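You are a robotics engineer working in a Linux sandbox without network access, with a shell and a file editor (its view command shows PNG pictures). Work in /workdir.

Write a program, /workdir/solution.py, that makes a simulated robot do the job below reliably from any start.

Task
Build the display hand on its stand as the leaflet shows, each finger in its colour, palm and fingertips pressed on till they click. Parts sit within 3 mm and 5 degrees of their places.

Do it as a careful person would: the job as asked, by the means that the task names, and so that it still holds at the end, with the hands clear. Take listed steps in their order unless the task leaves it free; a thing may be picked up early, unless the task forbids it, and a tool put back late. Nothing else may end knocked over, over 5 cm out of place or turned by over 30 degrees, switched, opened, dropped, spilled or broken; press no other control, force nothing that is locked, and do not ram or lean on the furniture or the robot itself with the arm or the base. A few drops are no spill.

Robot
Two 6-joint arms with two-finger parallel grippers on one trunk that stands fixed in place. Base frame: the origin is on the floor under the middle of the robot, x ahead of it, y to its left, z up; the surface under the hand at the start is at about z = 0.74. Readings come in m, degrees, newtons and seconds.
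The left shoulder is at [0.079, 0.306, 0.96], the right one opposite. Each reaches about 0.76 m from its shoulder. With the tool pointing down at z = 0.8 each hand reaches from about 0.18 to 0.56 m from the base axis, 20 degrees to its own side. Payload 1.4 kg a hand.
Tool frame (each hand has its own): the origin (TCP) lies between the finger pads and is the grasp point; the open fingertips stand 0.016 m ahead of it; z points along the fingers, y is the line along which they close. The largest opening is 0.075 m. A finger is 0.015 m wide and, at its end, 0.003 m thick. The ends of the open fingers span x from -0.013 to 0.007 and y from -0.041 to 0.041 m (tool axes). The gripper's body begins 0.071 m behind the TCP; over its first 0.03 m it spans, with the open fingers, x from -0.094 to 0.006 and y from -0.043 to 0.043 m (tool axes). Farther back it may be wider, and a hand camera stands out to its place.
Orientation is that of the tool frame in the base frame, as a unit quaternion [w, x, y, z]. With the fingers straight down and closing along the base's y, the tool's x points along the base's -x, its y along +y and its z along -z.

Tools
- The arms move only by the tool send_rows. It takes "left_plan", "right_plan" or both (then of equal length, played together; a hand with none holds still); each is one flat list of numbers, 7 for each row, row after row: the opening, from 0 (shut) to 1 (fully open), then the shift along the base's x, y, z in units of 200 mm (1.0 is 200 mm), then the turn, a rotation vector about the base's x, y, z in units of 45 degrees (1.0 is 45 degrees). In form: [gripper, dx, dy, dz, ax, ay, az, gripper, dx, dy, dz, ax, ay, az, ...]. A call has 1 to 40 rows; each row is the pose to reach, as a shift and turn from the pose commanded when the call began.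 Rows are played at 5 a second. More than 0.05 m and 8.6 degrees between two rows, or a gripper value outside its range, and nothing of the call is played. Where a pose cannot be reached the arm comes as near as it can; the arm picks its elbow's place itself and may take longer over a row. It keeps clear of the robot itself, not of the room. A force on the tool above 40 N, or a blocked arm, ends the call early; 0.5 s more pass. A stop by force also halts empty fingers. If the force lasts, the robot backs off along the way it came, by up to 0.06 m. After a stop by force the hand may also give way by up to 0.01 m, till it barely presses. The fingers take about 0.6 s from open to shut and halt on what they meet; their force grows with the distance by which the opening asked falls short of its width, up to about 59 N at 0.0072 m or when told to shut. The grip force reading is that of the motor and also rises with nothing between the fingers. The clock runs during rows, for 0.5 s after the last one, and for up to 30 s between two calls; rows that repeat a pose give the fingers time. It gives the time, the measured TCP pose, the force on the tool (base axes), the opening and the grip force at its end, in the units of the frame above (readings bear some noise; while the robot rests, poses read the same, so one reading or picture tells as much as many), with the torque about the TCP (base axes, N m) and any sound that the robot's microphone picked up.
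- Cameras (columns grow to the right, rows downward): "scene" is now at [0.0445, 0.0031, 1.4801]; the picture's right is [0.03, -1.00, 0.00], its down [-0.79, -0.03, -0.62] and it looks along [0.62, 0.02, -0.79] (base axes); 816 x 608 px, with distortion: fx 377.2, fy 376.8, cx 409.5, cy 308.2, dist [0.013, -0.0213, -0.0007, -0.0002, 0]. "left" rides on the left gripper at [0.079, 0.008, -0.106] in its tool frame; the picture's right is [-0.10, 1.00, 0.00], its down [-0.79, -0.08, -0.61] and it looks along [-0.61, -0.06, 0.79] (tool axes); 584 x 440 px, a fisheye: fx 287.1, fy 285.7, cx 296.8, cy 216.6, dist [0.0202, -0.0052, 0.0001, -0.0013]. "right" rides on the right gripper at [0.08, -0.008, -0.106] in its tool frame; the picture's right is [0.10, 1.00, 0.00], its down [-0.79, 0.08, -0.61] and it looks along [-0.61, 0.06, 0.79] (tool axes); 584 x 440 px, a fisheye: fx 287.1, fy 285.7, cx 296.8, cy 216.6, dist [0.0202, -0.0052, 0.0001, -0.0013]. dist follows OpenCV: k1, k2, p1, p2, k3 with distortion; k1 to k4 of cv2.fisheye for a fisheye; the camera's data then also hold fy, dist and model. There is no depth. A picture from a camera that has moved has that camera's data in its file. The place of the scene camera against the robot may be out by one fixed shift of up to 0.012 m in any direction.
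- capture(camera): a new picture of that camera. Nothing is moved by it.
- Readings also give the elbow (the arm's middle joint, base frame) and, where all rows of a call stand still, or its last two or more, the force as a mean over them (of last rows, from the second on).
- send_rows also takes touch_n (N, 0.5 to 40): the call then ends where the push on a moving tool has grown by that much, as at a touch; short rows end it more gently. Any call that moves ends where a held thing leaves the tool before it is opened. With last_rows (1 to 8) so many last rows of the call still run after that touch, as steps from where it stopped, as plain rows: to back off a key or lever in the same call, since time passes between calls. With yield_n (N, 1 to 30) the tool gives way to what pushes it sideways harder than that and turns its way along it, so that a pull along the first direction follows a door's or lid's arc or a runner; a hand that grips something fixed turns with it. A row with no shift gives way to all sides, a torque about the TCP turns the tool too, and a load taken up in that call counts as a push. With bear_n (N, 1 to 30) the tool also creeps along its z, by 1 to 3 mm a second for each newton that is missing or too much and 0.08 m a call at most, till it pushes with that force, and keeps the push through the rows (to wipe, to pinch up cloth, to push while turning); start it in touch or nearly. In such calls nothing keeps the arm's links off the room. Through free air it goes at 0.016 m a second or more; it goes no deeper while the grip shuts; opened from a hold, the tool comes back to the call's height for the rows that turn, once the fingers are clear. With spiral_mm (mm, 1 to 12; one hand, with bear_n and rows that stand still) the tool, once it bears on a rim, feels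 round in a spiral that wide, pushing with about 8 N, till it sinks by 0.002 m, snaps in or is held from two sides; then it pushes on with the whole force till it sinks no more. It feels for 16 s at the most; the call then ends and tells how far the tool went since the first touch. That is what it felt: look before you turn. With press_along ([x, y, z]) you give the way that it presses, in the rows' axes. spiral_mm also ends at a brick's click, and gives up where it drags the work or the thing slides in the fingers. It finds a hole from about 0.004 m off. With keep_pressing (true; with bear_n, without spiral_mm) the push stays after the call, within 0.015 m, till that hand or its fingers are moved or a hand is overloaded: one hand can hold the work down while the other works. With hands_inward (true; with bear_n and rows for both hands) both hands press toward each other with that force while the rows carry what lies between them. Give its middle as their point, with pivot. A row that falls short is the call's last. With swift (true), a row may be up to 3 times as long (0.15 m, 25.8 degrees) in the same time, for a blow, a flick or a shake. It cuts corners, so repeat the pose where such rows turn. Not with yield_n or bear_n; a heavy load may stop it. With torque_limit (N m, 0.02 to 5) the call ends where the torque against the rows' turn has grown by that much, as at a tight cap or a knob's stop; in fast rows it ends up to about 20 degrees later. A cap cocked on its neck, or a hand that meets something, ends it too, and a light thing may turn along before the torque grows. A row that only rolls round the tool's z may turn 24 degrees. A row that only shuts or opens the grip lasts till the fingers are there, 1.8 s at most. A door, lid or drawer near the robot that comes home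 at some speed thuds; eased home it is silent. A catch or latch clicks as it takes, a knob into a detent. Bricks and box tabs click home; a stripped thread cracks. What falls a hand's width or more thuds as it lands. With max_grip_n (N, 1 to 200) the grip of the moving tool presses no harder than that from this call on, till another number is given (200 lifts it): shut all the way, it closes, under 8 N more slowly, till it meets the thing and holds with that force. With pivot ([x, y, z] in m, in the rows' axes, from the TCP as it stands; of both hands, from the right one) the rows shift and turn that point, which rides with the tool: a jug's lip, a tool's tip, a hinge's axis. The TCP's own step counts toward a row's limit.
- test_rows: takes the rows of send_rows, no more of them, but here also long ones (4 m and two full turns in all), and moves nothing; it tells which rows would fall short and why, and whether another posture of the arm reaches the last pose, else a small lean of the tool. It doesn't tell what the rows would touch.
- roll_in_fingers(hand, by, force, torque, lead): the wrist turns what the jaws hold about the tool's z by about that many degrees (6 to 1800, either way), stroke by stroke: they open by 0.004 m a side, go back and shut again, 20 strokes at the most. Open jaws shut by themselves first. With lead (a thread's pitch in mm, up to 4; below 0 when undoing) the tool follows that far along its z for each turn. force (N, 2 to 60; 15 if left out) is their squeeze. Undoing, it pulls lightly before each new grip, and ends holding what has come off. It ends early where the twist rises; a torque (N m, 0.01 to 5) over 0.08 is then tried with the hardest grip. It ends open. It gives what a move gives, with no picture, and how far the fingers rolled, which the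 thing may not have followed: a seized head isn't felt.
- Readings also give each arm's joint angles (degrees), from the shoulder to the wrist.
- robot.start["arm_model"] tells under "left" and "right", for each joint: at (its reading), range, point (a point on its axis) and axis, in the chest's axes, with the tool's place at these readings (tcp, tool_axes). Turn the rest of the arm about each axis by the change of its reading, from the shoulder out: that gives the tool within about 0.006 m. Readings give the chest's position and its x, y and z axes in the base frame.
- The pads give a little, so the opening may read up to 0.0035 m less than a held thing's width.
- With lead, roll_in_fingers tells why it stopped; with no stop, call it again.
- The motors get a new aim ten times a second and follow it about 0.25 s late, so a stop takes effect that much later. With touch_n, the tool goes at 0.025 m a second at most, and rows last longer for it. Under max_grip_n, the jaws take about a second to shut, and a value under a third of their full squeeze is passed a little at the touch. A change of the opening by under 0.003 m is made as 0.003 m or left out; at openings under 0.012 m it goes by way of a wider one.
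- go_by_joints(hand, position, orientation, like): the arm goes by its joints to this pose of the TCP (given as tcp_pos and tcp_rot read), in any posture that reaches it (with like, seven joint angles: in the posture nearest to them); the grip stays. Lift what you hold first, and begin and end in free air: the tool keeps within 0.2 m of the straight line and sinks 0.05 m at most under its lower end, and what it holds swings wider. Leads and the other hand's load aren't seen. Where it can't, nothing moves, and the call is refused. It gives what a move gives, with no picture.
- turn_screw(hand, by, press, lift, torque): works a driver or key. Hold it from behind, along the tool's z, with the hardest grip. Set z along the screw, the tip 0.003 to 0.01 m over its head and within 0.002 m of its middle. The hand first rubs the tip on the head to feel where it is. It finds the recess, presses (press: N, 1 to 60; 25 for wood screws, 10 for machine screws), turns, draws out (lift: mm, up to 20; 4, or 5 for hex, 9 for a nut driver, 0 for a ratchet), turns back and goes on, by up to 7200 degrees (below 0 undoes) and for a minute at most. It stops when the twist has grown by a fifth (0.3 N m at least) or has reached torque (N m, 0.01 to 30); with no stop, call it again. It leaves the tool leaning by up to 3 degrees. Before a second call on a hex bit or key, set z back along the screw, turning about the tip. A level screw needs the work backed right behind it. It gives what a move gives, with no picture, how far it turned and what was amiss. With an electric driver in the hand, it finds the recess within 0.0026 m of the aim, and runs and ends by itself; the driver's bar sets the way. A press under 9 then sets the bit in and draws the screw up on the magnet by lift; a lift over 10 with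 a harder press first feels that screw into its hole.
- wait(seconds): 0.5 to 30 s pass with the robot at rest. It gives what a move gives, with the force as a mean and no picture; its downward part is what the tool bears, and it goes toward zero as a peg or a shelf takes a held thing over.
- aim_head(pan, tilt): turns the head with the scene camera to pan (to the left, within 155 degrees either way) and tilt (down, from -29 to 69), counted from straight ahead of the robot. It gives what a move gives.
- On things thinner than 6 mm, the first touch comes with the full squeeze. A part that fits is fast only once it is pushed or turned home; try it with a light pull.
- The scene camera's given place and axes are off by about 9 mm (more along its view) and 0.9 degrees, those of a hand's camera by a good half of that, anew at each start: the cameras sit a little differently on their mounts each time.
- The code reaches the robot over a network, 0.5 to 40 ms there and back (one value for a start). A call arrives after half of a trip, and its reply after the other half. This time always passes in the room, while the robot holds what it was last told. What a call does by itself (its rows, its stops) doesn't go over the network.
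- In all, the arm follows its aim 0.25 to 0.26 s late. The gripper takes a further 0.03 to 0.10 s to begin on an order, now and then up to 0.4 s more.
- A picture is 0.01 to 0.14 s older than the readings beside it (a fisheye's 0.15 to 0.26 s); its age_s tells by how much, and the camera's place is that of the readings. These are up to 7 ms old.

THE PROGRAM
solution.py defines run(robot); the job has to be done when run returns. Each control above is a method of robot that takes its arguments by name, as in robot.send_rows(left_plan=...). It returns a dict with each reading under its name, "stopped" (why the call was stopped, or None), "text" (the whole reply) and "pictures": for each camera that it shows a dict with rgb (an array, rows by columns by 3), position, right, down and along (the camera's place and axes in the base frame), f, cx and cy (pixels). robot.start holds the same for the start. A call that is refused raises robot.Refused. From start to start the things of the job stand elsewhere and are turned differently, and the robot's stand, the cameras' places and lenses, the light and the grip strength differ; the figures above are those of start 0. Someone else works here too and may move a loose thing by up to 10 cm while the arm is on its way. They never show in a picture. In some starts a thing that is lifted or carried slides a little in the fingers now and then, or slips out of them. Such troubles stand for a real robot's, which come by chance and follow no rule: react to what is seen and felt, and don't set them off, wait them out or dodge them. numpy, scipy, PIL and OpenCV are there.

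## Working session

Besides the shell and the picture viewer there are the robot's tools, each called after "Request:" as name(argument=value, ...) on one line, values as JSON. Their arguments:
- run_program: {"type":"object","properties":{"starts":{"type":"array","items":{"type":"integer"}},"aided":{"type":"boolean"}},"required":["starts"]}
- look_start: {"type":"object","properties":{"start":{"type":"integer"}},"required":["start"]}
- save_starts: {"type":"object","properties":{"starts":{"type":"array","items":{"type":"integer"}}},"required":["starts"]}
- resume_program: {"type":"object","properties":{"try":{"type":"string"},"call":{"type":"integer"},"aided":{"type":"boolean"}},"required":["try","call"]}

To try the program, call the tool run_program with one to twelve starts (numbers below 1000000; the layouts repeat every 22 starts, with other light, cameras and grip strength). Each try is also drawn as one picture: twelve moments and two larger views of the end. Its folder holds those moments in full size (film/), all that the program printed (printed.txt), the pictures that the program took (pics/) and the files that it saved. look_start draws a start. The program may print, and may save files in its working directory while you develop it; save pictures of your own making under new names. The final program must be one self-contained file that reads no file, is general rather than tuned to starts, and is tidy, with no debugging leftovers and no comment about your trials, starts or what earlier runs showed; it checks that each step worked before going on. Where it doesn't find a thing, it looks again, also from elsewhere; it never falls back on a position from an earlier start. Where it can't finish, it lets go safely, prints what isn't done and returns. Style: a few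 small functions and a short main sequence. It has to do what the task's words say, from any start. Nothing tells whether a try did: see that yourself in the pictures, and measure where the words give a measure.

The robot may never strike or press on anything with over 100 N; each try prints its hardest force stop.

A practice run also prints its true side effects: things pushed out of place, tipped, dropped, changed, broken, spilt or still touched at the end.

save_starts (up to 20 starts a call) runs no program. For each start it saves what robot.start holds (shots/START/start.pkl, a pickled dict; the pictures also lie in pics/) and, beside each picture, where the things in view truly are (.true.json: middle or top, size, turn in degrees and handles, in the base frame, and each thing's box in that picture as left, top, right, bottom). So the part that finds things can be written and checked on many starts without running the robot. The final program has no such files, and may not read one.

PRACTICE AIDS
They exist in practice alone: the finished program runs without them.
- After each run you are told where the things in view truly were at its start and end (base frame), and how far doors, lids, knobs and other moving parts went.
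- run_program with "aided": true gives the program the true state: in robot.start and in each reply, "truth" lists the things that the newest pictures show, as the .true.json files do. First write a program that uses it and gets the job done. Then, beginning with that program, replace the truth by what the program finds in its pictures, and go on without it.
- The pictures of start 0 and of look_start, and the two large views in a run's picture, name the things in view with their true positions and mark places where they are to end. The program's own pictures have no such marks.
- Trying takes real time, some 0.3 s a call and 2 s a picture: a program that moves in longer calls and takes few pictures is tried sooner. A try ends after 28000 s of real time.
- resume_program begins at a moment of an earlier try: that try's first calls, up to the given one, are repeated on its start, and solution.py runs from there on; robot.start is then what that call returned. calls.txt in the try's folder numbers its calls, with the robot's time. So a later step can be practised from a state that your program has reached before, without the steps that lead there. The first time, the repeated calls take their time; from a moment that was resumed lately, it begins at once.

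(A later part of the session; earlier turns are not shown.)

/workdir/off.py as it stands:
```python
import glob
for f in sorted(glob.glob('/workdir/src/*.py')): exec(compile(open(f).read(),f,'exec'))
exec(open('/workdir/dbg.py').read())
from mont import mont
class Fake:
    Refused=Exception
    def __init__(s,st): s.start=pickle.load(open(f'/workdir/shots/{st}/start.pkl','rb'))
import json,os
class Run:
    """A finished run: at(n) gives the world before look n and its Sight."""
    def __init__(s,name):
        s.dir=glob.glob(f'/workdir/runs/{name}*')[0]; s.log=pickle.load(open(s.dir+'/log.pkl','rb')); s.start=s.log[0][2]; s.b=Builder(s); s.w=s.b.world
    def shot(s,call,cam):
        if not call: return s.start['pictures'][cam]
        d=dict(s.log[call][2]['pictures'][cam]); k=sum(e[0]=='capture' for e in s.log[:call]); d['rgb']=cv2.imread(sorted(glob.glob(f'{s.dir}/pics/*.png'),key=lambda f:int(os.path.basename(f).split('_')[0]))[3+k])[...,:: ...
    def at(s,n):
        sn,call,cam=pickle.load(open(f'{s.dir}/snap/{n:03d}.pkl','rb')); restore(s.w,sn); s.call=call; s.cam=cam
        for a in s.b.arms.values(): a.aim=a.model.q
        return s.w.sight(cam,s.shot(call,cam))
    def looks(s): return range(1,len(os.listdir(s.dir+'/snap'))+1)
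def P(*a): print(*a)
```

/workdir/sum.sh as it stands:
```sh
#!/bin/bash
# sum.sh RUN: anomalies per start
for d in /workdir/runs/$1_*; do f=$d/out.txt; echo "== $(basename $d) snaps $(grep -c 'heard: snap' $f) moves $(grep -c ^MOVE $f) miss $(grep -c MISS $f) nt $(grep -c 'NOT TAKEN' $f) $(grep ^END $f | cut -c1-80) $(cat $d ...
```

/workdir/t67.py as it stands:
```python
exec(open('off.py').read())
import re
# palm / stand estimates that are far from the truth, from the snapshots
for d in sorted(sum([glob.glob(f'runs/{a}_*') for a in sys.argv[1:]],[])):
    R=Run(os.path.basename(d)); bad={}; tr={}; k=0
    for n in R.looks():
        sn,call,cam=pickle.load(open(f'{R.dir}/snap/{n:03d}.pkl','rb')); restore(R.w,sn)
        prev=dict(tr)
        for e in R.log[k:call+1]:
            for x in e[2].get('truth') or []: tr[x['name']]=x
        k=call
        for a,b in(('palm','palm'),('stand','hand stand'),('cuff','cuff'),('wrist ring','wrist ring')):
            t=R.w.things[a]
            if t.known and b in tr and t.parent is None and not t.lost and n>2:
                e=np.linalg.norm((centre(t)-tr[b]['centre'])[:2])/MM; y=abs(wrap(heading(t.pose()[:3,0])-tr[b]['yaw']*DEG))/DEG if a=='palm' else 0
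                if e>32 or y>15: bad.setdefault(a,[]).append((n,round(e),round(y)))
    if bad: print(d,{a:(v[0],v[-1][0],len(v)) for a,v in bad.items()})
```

Request:
run_program(starts=[45,47,48,50,51,52,54,55,61,62,78,85], aided=true)

```text
start 45: the program ran to its end; ended at 924 s after 498 calls; force stops 0; side effects: none; picture: runs/037_start45/film.png
truly, at the start (base frame, m): hand stand middle [0.488, 0.061, 0.777], turned -105.0 degrees; cuff middle [0.258, 0.207, 0.752], turned 49.0 degrees; wrist ring middle [0.284, -0.314, 0.747], turned -3.0 degrees; long finger segment middle [0.329, 0.384, 0.757], turned 54.0 degrees; long finger segment middle [0.375, -0.109, 0.755], turned 160.0 degrees; short finger segment middle [0.612, 0.034, 0.749], turned 83.0 degrees; long finger segment middle [0.391, 0.046, 0.758], turned -75.0 degrees; short finger segment middle [0.517, 0.346, 0.751], turned -158.0 degrees; long finger segment middle [0.489, 0.475, 0.756], turned -113.0 degrees; short finger segment middle [0.544, -0.333, 0.749], turned -98.0 degrees; long finger segment middle [0.369, 0.185, 0.752], turned 158.0 degrees; short finger segment middle [0.483, 0.209, 0.747], turned 66.0 degrees; palm middle [0.463, -0.131, 0.809], turned -76.0 degrees; fingertip middle [0.265, 0.32, 0.749], turned -75.0 degrees; fingertip middle [0.519, -0.214, 0.749], turned -126.0 degrees; fingertip middle [0.367, 0.342, 0.749], turned 94.0 degrees
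truly, at the end (base frame, m): hand stand middle [0.491, 0.061, 0.777], turned -104.0 degrees; cuff middle [0.492, 0.061, 0.766], turned 14.0 degrees; wrist ring middle [0.492, 0.061, 0.785], turned -66.0 degrees; long finger segment middle [0.506, 0.121, 0.846], turned 124.0 degrees; long finger segment middle [0.5, 0.096, 0.878], turned 126.0 degrees; short finger segment middle [0.5, 0.096, 0.903], turned 118.0 degrees; long finger segment middle [0.494, 0.072, 0.881], turned -149.0 degrees; short finger segment middle [0.494, 0.072, 0.91], turned -173.0 degrees; long finger segment middle [0.488, 0.049, 0.879], turned -151.0 degrees; short finger segment middle [0.488, 0.05, 0.904], turned -21.0 degrees; long finger segment middle [0.482, 0.026, 0.875], turned 154.0 degrees; short finger segment middle [0.482, 0.026, 0.895], turned 5.0 degrees; palm middle [0.494, 0.073, 0.862], turned -104.0 degrees; fingertip middle [0.506, 0.12, 0.873], turned 122.0 degrees; fingertip middle [0.488, 0.049, 0.924], turned -89.0 degrees; fingertip middle [0.5, 0.096, 0.922], turned 137.0 degrees

start 47: the program ran to its end; ended at 893 s after 494 calls; force stops 0; side effects: none; picture: runs/037_start47/film.png
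truly, at the start (base frame, m): hand stand middle [0.433, 0.188, 0.777], turned -25.0 degrees; cuff middle [0.264, 0.237, 0.752], turned -35.0 degrees; wrist ring middle [0.342, -0.098, 0.747], turned 42.0 degrees; long finger segment middle [0.34, 0.045, 0.757], turned -154.0 degrees; long finger segment middle [0.25, -0.271, 0.755], turned 179.0 degrees; short finger segment middle [0.391, 0.301, 0.749], turned 57.0 degrees; long finger segment middle [0.44, -0.08, 0.758], turned -81.0 degrees; short finger segment middle [0.303, 0.362, 0.751], turned -162.0 degrees; long finger segment middle [0.559, 0.306, 0.756], turned -63.0 degrees; short finger segment middle [0.395, -0.05, 0.749], turned 78.0 degrees; long finger segment middle [0.389, -0.273, 0.752], turned 51.0 degrees; short finger segment middle [0.535, 0.349, 0.747], turned -161.0 degrees; palm middle [0.478, -0.182, 0.809], turned -123.0 degrees; fingertip middle [0.474, 0.043, 0.749], turned -61.0 degrees; fingertip middle [0.336, -0.211, 0.749], turned 32.0 degrees; fingertip middle [0.238, 0.114, 0.749], turned -122.0 degrees
truly, at the end (base frame, m): hand stand middle [0.433, 0.188, 0.777], turned -25.0 degrees; cuff middle [0.433, 0.188, 0.766], turned 17.0 degrees; wrist ring middle [0.433, 0.188, 0.785], turned 17.0 degrees; long finger segment middle [0.378, 0.214, 0.846], turned -124.0 degrees; long finger segment middle [0.401, 0.203, 0.878], turned -71.0 degrees; short finger segment middle [0.4, 0.203, 0.903], turned 32.0 degrees; long finger segment middle [0.423, 0.193, 0.881], turned -44.0 degrees; short finger segment middle [0.422, 0.193, 0.91], turned 142.0 degrees; long finger segment middle [0.444, 0.183, 0.879], turned -88.0 degrees; short finger segment middle [0.444, 0.183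, 0.904], turned 100.0 degrees; long finger segment middle [0.466, 0.173, 0.875], turned 84.0 degrees; short finger segment middle [0.466, 0.172, 0.895], turned 161.0 degrees; palm middle [0.422, 0.193, 0.862], turned -25.0 degrees; fingertip middle [0.444, 0.183, 0.925], turned -99.0 degrees; fingertip middle [0.378, 0.214, 0.873], turned -158.0 degrees; fingertip middle [0.422, 0.193, 0.931], turned 125.0 degrees

start 48: the program ran to its end; ended at 959 s after 503 calls; force stops 0; side effects: none; picture: runs/037_start48/film.png
truly, at the start (base frame, m): hand stand middle [0.48, 0.046, 0.777], turned -113.0 degrees; cuff middle [0.313, 0.123, 0.752], turned -56.0 degrees; wrist ring middle [0.75, -0.041, 0.747], turned -101.0 degrees; long finger segment middle [0.638, 0.184, 0.757], turned -162.0 degrees; long finger segment middle [0.601, 0.084, 0.755], turned 84.0 degrees; short finger segment middle [0.453, 0.406, 0.749], turned -59.0 degrees; long finger segment middle [0.289, -0.073, 0.758], turned 179.0 degrees; short finger segment middle [0.527, 0.302, 0.751], turned 110.0 degrees; long finger segment middle [0.542, 0.237, 0.756], turned 114.0 degrees; short finger segment middle [0.401, -0.074, 0.749], turned 129.0 degrees; long finger segment middle [0.436, -0.394, 0.752], turned 35.0 degrees; short finger segment middle [0.555, 0.409, 0.747], turned -151.0 degrees; palm middle [0.589, -0.086, 0.809], turned -89.0 degrees; fingertip middle [0.428, 0.231, 0.749], turned 140.0 degrees; fingertip middle [0.443, -0.073, 0.749], turned -5.0 degrees; fingertip middle [0.334, 0.422, 0.749], turned 168.0 degrees
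truly, at the end (base frame, m): hand stand middle [0.48, 0.046, 0.777], turned -113.0 degrees; cuff middle [0.48, 0.047, 0.766], turned -153.0 degrees; wrist ring middle [0.48, 0.046, 0.785], turned -123.0 degrees; long finger segment middle [0.504, 0.103, 0.846], turned 123.0 degrees; long finger segment middle [0.494, 0.08, 0.878], turned 63.0 degrees; short finger segment middle [0.494, 0.08, 0.903], turned -106.0 degrees; long finger segment middle [0.485, 0.057, 0.881], turned -130.0 degrees; short finger segment middle [0.484, 0.058, 0.91], turned 60.0 degrees; long finger segment middle [0.475, 0.035, 0.879], turned 115.0 degrees; short finger segment middle [0.475, 0.035, 0.904], turned 165.0 degrees; long finger segment middle [0.467, 0.014, 0.875], turned 104.0 degrees; short finger segment middle [0.466, 0.014, 0.895], turned 103.0 degrees; palm middle [0.485, 0.058, 0.862], turned -113.0 degrees; fingertip middle [0.494, 0.08, 0.922], turned 82.0 degrees; fingertip middle [0.504, 0.103, 0.873], turned 95.0 degrees; fingertip middle [0.476, 0.035, 0.924], turned -98.0 degrees

start 50: the program ran to its end; ended at 862 s after 473 calls; force stops 0; side effects: none; picture: runs/037_start50/film.png
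truly, at the start (base frame, m): hand stand middle [0.493, 0.051, 0.777], turned 136.0 degrees; cuff middle [0.448, 0.212, 0.752], turned 66.0 degrees; wrist ring middle [0.336, -0.036, 0.747], turned 174.0 degrees; long finger segment middle [0.3, -0.228, 0.757], turned 94.0 degrees; long finger segment middle [0.351, -0.114, 0.755], turned -161.0 degrees; short finger segment middle [0.399, 0.298, 0.749], turned 156.0 degrees; long finger segment middle [0.527, -0.313, 0.758], turned 173.0 degrees; short finger segment middle [0.384, 0.4, 0.751], turned 86.0 degrees; long finger segment middle [0.556, 0.346, 0.756], turned -24.0 degrees; short finger segment middle [0.613, -0.061, 0.749], turned -94.0 degrees; long finger segment middle [0.479, -0.116, 0.752], turned -136.0 degrees; short finger segment middle [0.278, 0.037, 0.747], turned -178.0 degrees; palm middle [0.555, -0.124, 0.809], turned -82.0 degrees; fingertip middle [0.335, 0.075, 0.749], turned -103.0 degrees; fingertip middle [0.453, -0.203, 0.749], turned -15.0 degrees; fingertip middle [0.342, 0.275, 0.749], turned 38.0 degrees
truly, at the end (base frame, m): hand stand middle [0.493, 0.051, 0.777], turned 136.0 degrees; cuff middle [0.493, 0.051, 0.766], turned 157.0 degrees; wrist ring middle [0.493, 0.051, 0.785], turned -67.0 degrees; long finger segment middle [0.448, 0.093, 0.846], turned 160.0 degrees; long finger segment middle [0.466, 0.076, 0.878], turned -115.0 degrees; short finger segment middle [0.466, 0.076, 0.903], turned 113.0 degrees; long finger segment middle [0.484, 0.059, 0.881], turned -175.0 degrees; short finger segment middle [0.484, 0.059, 0.91], turned 28.0 degrees; long finger segment middle [0.501, 0.043, 0.879], turned -81.0 degrees; short finger segment middle [0.501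, 0.043, 0.904], turned -33.0 degrees; long finger segment middle [0.519, 0.027, 0.875], turned -134.0 degrees; short finger segment middle [0.519, 0.026, 0.895], turned -148.0 degrees; palm middle [0.484, 0.06, 0.862], turned -43.0 degrees; fingertip middle [0.467, 0.076, 0.922], turned 139.0 degrees; fingertip middle [0.519, 0.027, 0.913], turned -90.0 degrees; fingertip middle [0.448, 0.093, 0.873], turned 137.0 degrees

start 51: the program ran to its end; ended at 943 s after 514 calls; force stops 0; side effects: none; picture: runs/037_start51/film.png
truly, at the start (base frame, m): hand stand middle [0.464, 0.005, 0.777], turned 106.0 degrees; cuff middle [0.326, 0.224, 0.752], turned -119.0 degrees; wrist ring middle [0.337, -0.211, 0.747], turned -117.0 degrees; long finger segment middle [0.511, 0.224, 0.757], turned 177.0 degrees; long finger segment middle [0.5, -0.272, 0.755], turned -32.0 degrees; short finger segment middle [0.254, -0.138, 0.749], turned -162.0 degrees; long finger segment middle [0.223, 0.086, 0.758], turned -35.0 degrees; short finger segment middle [0.352, 0.036, 0.751], turned 167.0 degrees; long finger segment middle [0.403, 0.373, 0.756], turned 22.0 degrees; short finger segment middle [0.325, -0.404, 0.749], turned -18.0 degrees; long finger segment middle [0.353, -0.031, 0.752], turned 164.0 degrees; short finger segment middle [0.248, 0.003, 0.747], turned -97.0 degrees; palm middle [0.592, -0.161, 0.809], turned -93.0 degrees; fingertip middle [0.273, 0.293, 0.749], turned -75.0 degrees; fingertip middle [0.198, -0.099, 0.749], turned 150.0 degrees; fingertip middle [0.466, 0.192, 0.749], turned -159.0 degrees
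truly, at the end (base frame, m): hand stand middle [0.464, 0.005, 0.777], turned 106.0 degrees; cuff middle [0.464, 0.006, 0.766], turned -44.0 degrees; wrist ring middle [0.464, 0.005, 0.785], turned 152.0 degrees; long finger segment middle [0.447, 0.064, 0.846], turned 148.0 degrees; long finger segment middle [0.455, 0.04, 0.878], turned 34.0 degrees; short finger segment middle [0.454, 0.04, 0.903], turned -126.0 degrees; long finger segment middle [0.461, 0.017, 0.881], turned 46.0 degrees; short finger segment middle [0.46, 0.017, 0.91], turned 156.0 degrees; long finger segment middle [0.467, -0.006, 0.879], turned -69.0 degrees; short finger segment middle [0.468, -0.006, 0.904], turned 119.0 degrees; long finger segment middle [0.475, -0.029, 0.875], turned -160.0 degrees; short finger segment middle [0.474, -0.03, 0.895], turned -115.0 degrees; palm middle [0.461, 0.017, 0.862], turned -74.0 degrees; fingertip middle [0.447, 0.064, 0.873], turned 136.0 degrees; fingertip middle [0.474, -0.029, 0.913], turned 25.0 degrees; fingertip middle [0.468, -0.006, 0.924], turned -87.0 degrees

start 52: the program ran to its end; ended at 755 s after 452 calls; force stops 0; side effects: none; picture: runs/037_start52/film.png
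truly, at the start (base frame, m): hand stand middle [0.352, -0.143, 0.777], turned -115.0 degrees; cuff middle [0.44, 0.143, 0.752], turned 167.0 degrees; wrist ring middle [0.299, -0.309, 0.747], turned 169.0 degrees; long finger segment middle [0.333, 0.259, 0.757], turned -110.0 degrees; long finger segment middle [0.655, -0.141, 0.755], turned 20.0 degrees; short finger segment middle [0.434, 0.268, 0.749], turned -1.0 degrees; long finger segment middle [0.33, 0.045, 0.758], turned 64.0 degrees; short finger segment middle [0.535, 0.207, 0.751], turned -100.0 degrees; long finger segment middle [0.322, 0.169, 0.756], turned -85.0 degrees; short finger segment middle [0.489, -0.311, 0.749], turned -97.0 degrees; long finger segment middle [0.236, -0.098, 0.752], turned -52.0 degrees; short finger segment middle [0.338, 0.334, 0.747], turned -37.0 degrees; palm middle [0.491, -0.169, 0.809], turned -83.0 degrees; fingertip middle [0.453, -0.007, 0.749], turned -55.0 degrees; fingertip middle [0.427, -0.303, 0.749], turned 72.0 degrees; fingertip middle [0.421, 0.309, 0.749], turned 75.0 degrees
truly, at the end (base frame, m): hand stand middle [0.352, -0.143, 0.777], turned -115.0 degrees; cuff middle [0.352, -0.143, 0.766], turned 130.0 degrees; wrist ring middle [0.352, -0.143, 0.785], turned 172.0 degrees; long finger segment middle [0.378, -0.087, 0.846], turned -134.0 degrees; long finger segment middle [0.368, -0.11, 0.878], turned 52.0 degrees; short finger segment middle [0.368, -0.11, 0.903], turned -85.0 degrees; long finger segment middle [0.357, -0.133, 0.881], turned 74.0 degrees; short finger segment middle [0.357, -0.132, 0.91], turned -138.0 degrees; long finger segment middle [0.347, -0.154, 0.879], turned -113.0 degrees; short finger segment middle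 [0.347, -0.154, 0.904], turned -36.0 degrees; long finger segment middle [0.337, -0.176, 0.875], turned 164.0 degrees; short finger segment middle [0.337, -0.176, 0.895], turned -94.0 degrees; palm middle [0.358, -0.132, 0.862], turned -115.0 degrees; fingertip middle [0.368, -0.11, 0.922], turned -115.0 degrees; fingertip middle [0.337, -0.176, 0.913], turned -98.0 degrees; fingertip middle [0.379, -0.088, 0.873], turned 110.0 degrees

start 54: the program ran to its end; ended at 714 s after 428 calls; force stops 0; side effects: none; picture: runs/037_start54/film.png
truly, at the start (base frame, m): hand stand middle [0.468, -0.011, 0.777], turned 16.0 degrees; cuff middle [0.598, 0.429, 0.752], turned 179.0 degrees; wrist ring middle [0.564, 0.167, 0.747], turned 39.0 degrees; long finger segment middle [0.443, 0.57, 0.757], turned 80.0 degrees; long finger segment middle [0.657, -0.127, 0.755], turned -89.0 degrees; short finger segment middle [0.53, 0.307, 0.749], turned 76.0 degrees; long finger segment middle [0.438, 0.133, 0.758], turned 160.0 degrees; short finger segment middle [0.358, 0.462, 0.751], turned 145.0 degrees; long finger segment middle [0.422, 0.436, 0.756], turned -11.0 degrees; short finger segment middle [0.286, 0.098, 0.749], turned 114.0 degrees; long finger segment middle [0.679, 0.029, 0.752], turned -161.0 degrees; short finger segment middle [0.422, 0.365, 0.747], turned 153.0 degrees; palm middle [0.6, -0.073, 0.809], turned -96.0 degrees; fingertip middle [0.363, 0.19, 0.749], turned 100.0 degrees; fingertip middle [0.451, 0.179, 0.749], turned 23.0 degrees; fingertip middle [0.401, 0.487, 0.749], turned 164.0 degrees
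truly, at the end (base frame, m): hand stand middle [0.468, -0.011, 0.777], turned 16.0 degrees; cuff middle [0.468, -0.012, 0.766], turned 121.0 degrees; wrist ring middle [0.469, -0.011, 0.785], turned -3.0 degrees; long finger segment middle [0.409, -0.028, 0.846], turned 39.0 degrees; long finger segment middle [0.434, -0.021, 0.878], turned -61.0 degrees; short finger segment middle [0.434, -0.021, 0.903], turned 8.0 degrees; long finger segment middle [0.457, -0.014, 0.881], turned 137.0 degrees; short finger segment middle [0.457, -0.014, 0.91], turned 69.0 degrees; long finger segment middle [0.48, -0.008, 0.879], turned -34.0 degrees; short finger segment middle [0.48, -0.009, 0.904], turned 72.0 degrees; long finger segment middle [0.503, -0.002, 0.875], turned -111.0 degrees; short finger segment middle [0.503, -0.002, 0.895], turned 143.0 degrees; palm middle [0.456, -0.015, 0.862], turned 16.0 degrees; fingertip middle [0.457, -0.014, 0.931], turned -162.0 degrees; fingertip middle [0.434, -0.021, 0.922], turned 151.0 degrees; fingertip middle [0.503, -0.001, 0.913], turned 76.0 degrees

start 55: the program ran to its end; ended at 796 s after 474 calls; force stops 0; side effects: none; picture: runs/037_start55/film.png
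truly, at the start (base frame, m): hand stand middle [0.389, 0.22, 0.777], turned -98.0 degrees; cuff middle [0.569, 0.234, 0.752], turned 6.0 degrees; wrist ring middle [0.373, -0.126, 0.747], turned 110.0 degrees; long finger segment middle [0.505, 0.05, 0.757], turned -94.0 degrees; long finger segment middle [0.233, -0.324, 0.755], turned -29.0 degrees; short finger segment middle [0.311, -0.006, 0.749], turned 89.0 degrees; long finger segment middle [0.542, -0.078, 0.758], turned -144.0 degrees; short finger segment middle [0.302, 0.477, 0.751], turned -155.0 degrees; long finger segment middle [0.257, 0.173, 0.756], turned 85.0 degrees; short finger segment middle [0.385, -0.029, 0.749], turned -141.0 degrees; long finger segment middle [0.264, 0.029, 0.752], turned -178.0 degrees; short finger segment middle [0.562, 0.025, 0.747], turned 123.0 degrees; palm middle [0.597, -0.163, 0.809], turned -85.0 degrees; fingertip middle [0.219, 0.113, 0.749], turned -160.0 degrees; fingertip middle [0.509, -0.217, 0.749], turned 83.0 degrees; fingertip middle [0.498, 0.194, 0.749], turned 116.0 degrees
truly, at the end (base frame, m): hand stand middle [0.389, 0.22, 0.777], turned -98.0 degrees; cuff middle [0.389, 0.221, 0.766], turned 107.0 degrees; wrist ring middle [0.389, 0.221, 0.785], turned 54.0 degrees; long finger segment middle [0.397, 0.281, 0.846], turned 5.0 degrees; long finger segment middle [0.394, 0.256, 0.878], turned 35.0 degrees; short finger segment middle [0.394, 0.255, 0.903], turned -172.0 degrees; long finger segment middle [0.391, 0.232, 0.881], turned -164.0 degrees; short finger segment middle [0.39, 0.232, 0.91], turned 120.0 degrees; long finger segment middle [0.387, 0.208, 0.879], turned -158.0 degrees; short finger segment middle [0.387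, 0.208, 0.904], turned 167.0 degrees; long finger segment middle [0.384, 0.184, 0.875], turned 176.0 degrees; short finger segment middle [0.384, 0.184, 0.895], turned 58.0 degrees; palm middle [0.391, 0.233, 0.862], turned -98.0 degrees; fingertip middle [0.39, 0.232, 0.931], turned 157.0 degrees; fingertip middle [0.387, 0.208, 0.924], turned -98.0 degrees; fingertip middle [0.394, 0.256, 0.922], turned 91.0 degrees

start 61: the program ran to its end; ended at 834 s after 467 calls; force stops 0; side effects: none; picture: runs/037_start61/film.png
truly, at the start (base frame, m): hand stand middle [0.478, -0.03, 0.777], turned -106.0 degrees; cuff middle [0.462, 0.126, 0.752], turned -177.0 degrees; wrist ring middle [0.45, -0.526, 0.747], turned -128.0 degrees; long finger segment middle [0.379, -0.215, 0.757], turned 179.0 degrees; long finger segment middle [0.317, -0.055, 0.755], turned -75.0 degrees; short finger segment middle [0.612, -0.143, 0.749], turned 134.0 degrees; long finger segment middle [0.674, -0.083, 0.758], turned 74.0 degrees; short finger segment middle [0.287, 0.317, 0.751], turned 106.0 degrees; long finger segment middle [0.669, 0.069, 0.756], turned -15.0 degrees; short finger segment middle [0.602, -0.023, 0.749], turned 126.0 degrees; long finger segment middle [0.369, -0.363, 0.752], turned 144.0 degrees; short finger segment middle [0.391, 0.102, 0.747], turned -69.0 degrees; palm middle [0.531, -0.267, 0.809], turned -86.0 degrees; fingertip middle [0.405, 0.248, 0.749], turned 29.0 degrees; fingertip middle [0.375, 0.058, 0.749], turned 37.0 degrees; fingertip middle [0.502, 0.183, 0.749], turned 20.0 degrees
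truly, at the end (base frame, m): hand stand middle [0.478, -0.03, 0.777], turned -106.0 degrees; cuff middle [0.478, -0.03, 0.766], turned 167.0 degrees; wrist ring middle [0.477, -0.031, 0.785], turned -165.0 degrees; long finger segment middle [0.495, 0.029, 0.846], turned -175.0 degrees; long finger segment middle [0.487, 0.004, 0.878], turned -94.0 degrees; short finger segment middle [0.488, 0.005, 0.903], turned 177.0 degrees; long finger segment middle [0.481, -0.019, 0.881], turned 114.0 degrees; short finger segment middle [0.481, -0.019, 0.91], turned 131.0 degrees; long finger segment middle [0.474, -0.042, 0.879], turned -14.0 degrees; short finger segment middle [0.474, -0.042, 0.904], turned 154.0 degrees; long finger segment middle [0.468, -0.064, 0.875], turned -130.0 degrees; short finger segment middle [0.467, -0.065, 0.895], turned -41.0 degrees; palm middle [0.481, -0.018, 0.862], turned -106.0 degrees; fingertip middle [0.494, 0.029, 0.873], turned 119.0 degrees; fingertip middle [0.474, -0.042, 0.924], turned 77.0 degrees; fingertip middle [0.488, 0.004, 0.922], turned 120.0 degrees

start 62: the program ran to its end; ended at 849 s after 480 calls; force stops 0; side effects: none; picture: runs/037_start62/film.png
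truly, at the start (base frame, m): hand stand middle [0.45, -0.093, 0.777], turned 86.0 degrees; cuff middle [0.447, 0.134, 0.752], turned -163.0 degrees; wrist ring middle [0.453, -0.228, 0.747], turned 97.0 degrees; long finger segment middle [0.414, 0.389, 0.757], turned 153.0 degrees; long finger segment middle [0.329, -0.15, 0.755], turned 173.0 degrees; short finger segment middle [0.51, 0.205, 0.749], turned 123.0 degrees; long finger segment middle [0.59, -0.162, 0.758], turned -90.0 degrees; short finger segment middle [0.589, 0.027, 0.751], turned -102.0 degrees; long finger segment middle [0.36, 0.312, 0.756], turned -24.0 degrees; short finger segment middle [0.671, -0.176, 0.749], turned 132.0 degrees; long finger segment middle [0.611, -0.434, 0.752], turned -44.0 degrees; short finger segment middle [0.383, 0.269, 0.747], turned -43.0 degrees; palm middle [0.552, -0.295, 0.809], turned -63.0 degrees; fingertip middle [0.58, 0.161, 0.749], turned 110.0 degrees; fingertip middle [0.54, -0.059, 0.749], turned -120.0 degrees; fingertip middle [0.511, 0.097, 0.749], turned 119.0 degrees
truly, at the end (base frame, m): hand stand middle [0.45, -0.093, 0.777], turned 86.0 degrees; cuff middle [0.45, -0.093, 0.766], turned -179.0 degrees; wrist ring middle [0.45, -0.093, 0.785], turned 51.0 degrees; long finger segment middle [0.454, -0.031, 0.846], turned 70.0 degrees; long finger segment middle [0.453, -0.057, 0.878], turned -146.0 degrees; short finger segment middle [0.453, -0.057, 0.903], turned 71.0 degrees; long finger segment middle [0.451, -0.081, 0.881], turned -46.0 degrees; short finger segment middle [0.451, -0.08, 0.91], turned -105.0 degrees; long finger segment middle [0.449, -0.104, 0.879], turned -27.0 degrees; short finger segment middle [0.45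, -0.105, 0.904], turned -173.0 degrees; long finger segment middle [0.447, -0.128, 0.875], turned 48.0 degrees; short finger segment middle [0.448, -0.129, 0.895], turned -16.0 degrees; palm middle [0.451, -0.08, 0.862], turned -94.0 degrees; fingertip middle [0.451, -0.081, 0.931], turned 117.0 degrees; fingertip middle [0.448, -0.129, 0.913], turned -94.0 degrees; fingertip middle [0.453, -0.057, 0.922], turned 74.0 degrees

start 78: the program ran to its end; ended at 916 s after 486 calls; force stops 0; side effects: none; picture: runs/037_start78/film.png
truly, at the start (base frame, m): hand stand middle [0.527, 0.083, 0.777], turned 178.0 degrees; cuff middle [0.417, 0.22, 0.752], turned 95.0 degrees; wrist ring middle [0.332, 0.283, 0.747], turned -110.0 degrees; long finger segment middle [0.43, 0.386, 0.757], turned 48.0 degrees; long finger segment middle [0.401, -0.221, 0.755], turned 42.0 degrees; short finger segment middle [0.245, 0.412, 0.749], turned -99.0 degrees; long finger segment middle [0.356, -0.295, 0.758], turned 45.0 degrees; short finger segment middle [0.475, 0.283, 0.751], turned -75.0 degrees; long finger segment middle [0.319, 0.415, 0.756], turned 67.0 degrees; short finger segment middle [0.588, -0.112, 0.749], turned -96.0 degrees; long finger segment middle [0.476, -0.161, 0.752], turned 103.0 degrees; short finger segment middle [0.405, 0.122, 0.747], turned 87.0 degrees; palm middle [0.473, -0.052, 0.809], turned -64.0 degrees; fingertip middle [0.406, 0.051, 0.749], turned -165.0 degrees; fingertip middle [0.308, -0.178, 0.749], turned 70.0 degrees; fingertip middle [0.293, 0.124, 0.749], turned 125.0 degrees
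truly, at the end (base frame, m): hand stand middle [0.526, 0.084, 0.777], turned 179.0 degrees; cuff middle [0.526, 0.084, 0.766], turned 78.0 degrees; wrist ring middle [0.525, 0.084, 0.785], turned 114.0 degrees; long finger segment middle [0.465, 0.085, 0.846], turned 4.0 degrees; long finger segment middle [0.49, 0.085, 0.878], turned 67.0 degrees; short finger segment middle [0.49, 0.084, 0.903], turned 79.0 degrees; short finger segment middle [0.514, 0.084, 0.91], turned -71.0 degrees; palm middle [0.513, 0.084, 0.862], turned -1.0 degrees; fingertip middle [0.538, 0.083, 0.924], turned 179.0 degrees; fingertip middle [0.464, 0.085, 0.873], turned -136.0 degrees; fingertip middle [0.514, 0.084, 0.931], turned 163.0 degrees; fingertip middle [0.49, 0.085, 0.922], turned -135.0 degrees; fingertip middle [0.562, 0.083, 0.913], turned 179.0 degrees

start 85: the program ran to its end; ended at 1072 s after 539 calls; force stops 0; side effects: none; picture: runs/037_start85/film.png
truly, at the start (base frame, m): hand stand middle [0.496, 0.037, 0.777], turned -90.0 degrees; cuff middle [0.351, -0.005, 0.752], turned -38.0 degrees; wrist ring middle [0.386, -0.289, 0.747], turned -121.0 degrees; long finger segment middle [0.591, -0.003, 0.757], turned -61.0 degrees; long finger segment middle [0.371, -0.118, 0.755], turned -37.0 degrees; short finger segment middle [0.606, 0.153, 0.749], turned 46.0 degrees; long finger segment middle [0.318, -0.389, 0.758], turned 37.0 degrees; short finger segment middle [0.426, 0.164, 0.751], turned -174.0 degrees; long finger segment middle [0.461, 0.282, 0.756], turned 34.0 degrees; short finger segment middle [0.493, -0.154, 0.749], turned 90.0 degrees; long finger segment middle [0.516, -0.101, 0.752], turned 176.0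 degrees; short finger segment middle [0.352, 0.393, 0.747], turned -130.0 degrees; palm middle [0.671, -0.056, 0.809], turned -100.0 degrees; fingertip middle [0.478, 0.362, 0.749], turned -121.0 degrees; fingertip middle [0.513, 0.15, 0.749], turned -176.0 degrees; fingertip middle [0.644, 0.299, 0.749], turned 106.0 degrees
truly, at the end (base frame, m): hand stand middle [0.496, 0.037, 0.777], turned -90.0 degrees; cuff middle [0.496, 0.037, 0.766], turned -133.0 degrees; wrist ring middle [0.496, 0.037, 0.785], turned -70.0 degrees; long finger segment middle [0.497, 0.099, 0.846], turned -123.0 degrees; long finger segment middle [0.496, 0.073, 0.878], turned -39.0 degrees; short finger segment middle [0.496, 0.073, 0.903], turned 7.0 degrees; long finger segment middle [0.497, 0.049, 0.881], turned 38.0 degrees; short finger segment middle [0.497, 0.049, 0.91], turned 172.0 degrees; long finger segment middle [0.497, 0.025, 0.879], turned -19.0 degrees; short finger segment middle [0.497, 0.025, 0.904], turned 131.0 degrees; long finger segment middle [0.496, 0.001, 0.875], turned -143.0 degrees; short finger segment middle [0.496, 0.001, 0.895], turned -178.0 degrees; palm middle [0.496, 0.049, 0.862], turned -90.0 degrees; fingertip middle [0.497, 0.098, 0.873], turned 91.0 degrees; fingertip middle [0.496, 0.073, 0.922], turned 74.0 degrees; fingertip middle [0.496, 0.049, 0.931], turned 105.0 degrees
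```

```bash
cd /workdir && ./sum.sh 037 2>&1 | head -150
```

```text
== 037_start45 snaps 6 moves 21 miss 0 nt 2 END [] 
== 037_start47 snaps 6 moves 20 miss 0 nt 0 END [] 
== 037_start48 snaps 6 moves 21 miss 0 nt 0 END [] 
== 037_start50 snaps 6 moves 18 miss 0 nt 0 END [] 
== 037_start51 snaps 6 moves 21 miss 0 nt 0 END [] 
== 037_start52 snaps 6 moves 19 miss 0 nt 0 END [] 
== 037_start54 snaps 6 moves 17 miss 1 nt 0 END [] 
 fingertip 2 l80 seat -36 | click False pushes 9:10.8,17:10.6
 fingertip 2 l80 seat -36 | MISS (0, 0) [ 0.97 -1.33 10.64] [-1.3, 1.6, 0.2]
== 037_start55 snaps 6 moves 19 miss 0 nt 0 END [] 
 palm r40 seat 0 cost | ! 116 stopped in row 12 (right hand): the arm was blocked; the commanded pose is now the measured one ['heard: snap']
== 037_start61 snaps 6 moves 20 miss 0 nt 2 END [] 
== 037_start62 snaps 6 moves 22 miss 0 nt 2 END [] 
== 037_start78 snaps 6 moves 20 miss 0 nt 1 END [] 
== 037_start85 snaps 6 moves 24 miss 0 nt 3 END [] 
```

```bash
cd /workdir && OMP_NUM_THREADS=1 python3 t67.py 037 2>&1 | tail -30; wc -l src/*.py; cat mk.sh sum.sh
```

```text
runs/037_start45 {'stand': ((74, 69, 0), 75, 2)}
runs/037_start48 {'wrist ring': ((29, 54, 0), 35, 3)}
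runs/037_start61 {'wrist ring': ((18, 50, 0), 18, 1)}
  194 src/a_base.py
  625 src/b_see.py
  281 src/c_move.py
  199 src/d_plan.py
  387 src/e_job.py
 1686 total
#!/bin/bash
# mk.sh [experiment.py]: builds the development solution.py
cd /workdir; cat src/*.py dbg.py shapefit.py $1 dev.py > solution.py; python3 -m py_compile solution.py
#!/bin/bash
# sum.sh RUN: anomalies per start
for d in /workdir/runs/$1_*; do f=$d/out.txt; echo "== $(basename $d) snaps $(grep -c 'heard: snap' $f) moves $(grep -c ^MOVE $f) miss $(grep -c MISS $f) nt $(grep -c 'NOT TAKEN' $f) $(grep ^END $f | cut -c1-80) $(cat $d/printed.txt | head -3)"; awk '/^MOVE/{mv=$2" "$3" "$4" "$5" "$6} /MISS|SLIP|UNSEEN|click False|Trace/||(/^  !/&&!/None \[.heard: snap.\]/){print "   ",mv,"|",$0}' $f | sed 's/  */ /g' | cut -c1-${W:-190}; done
```

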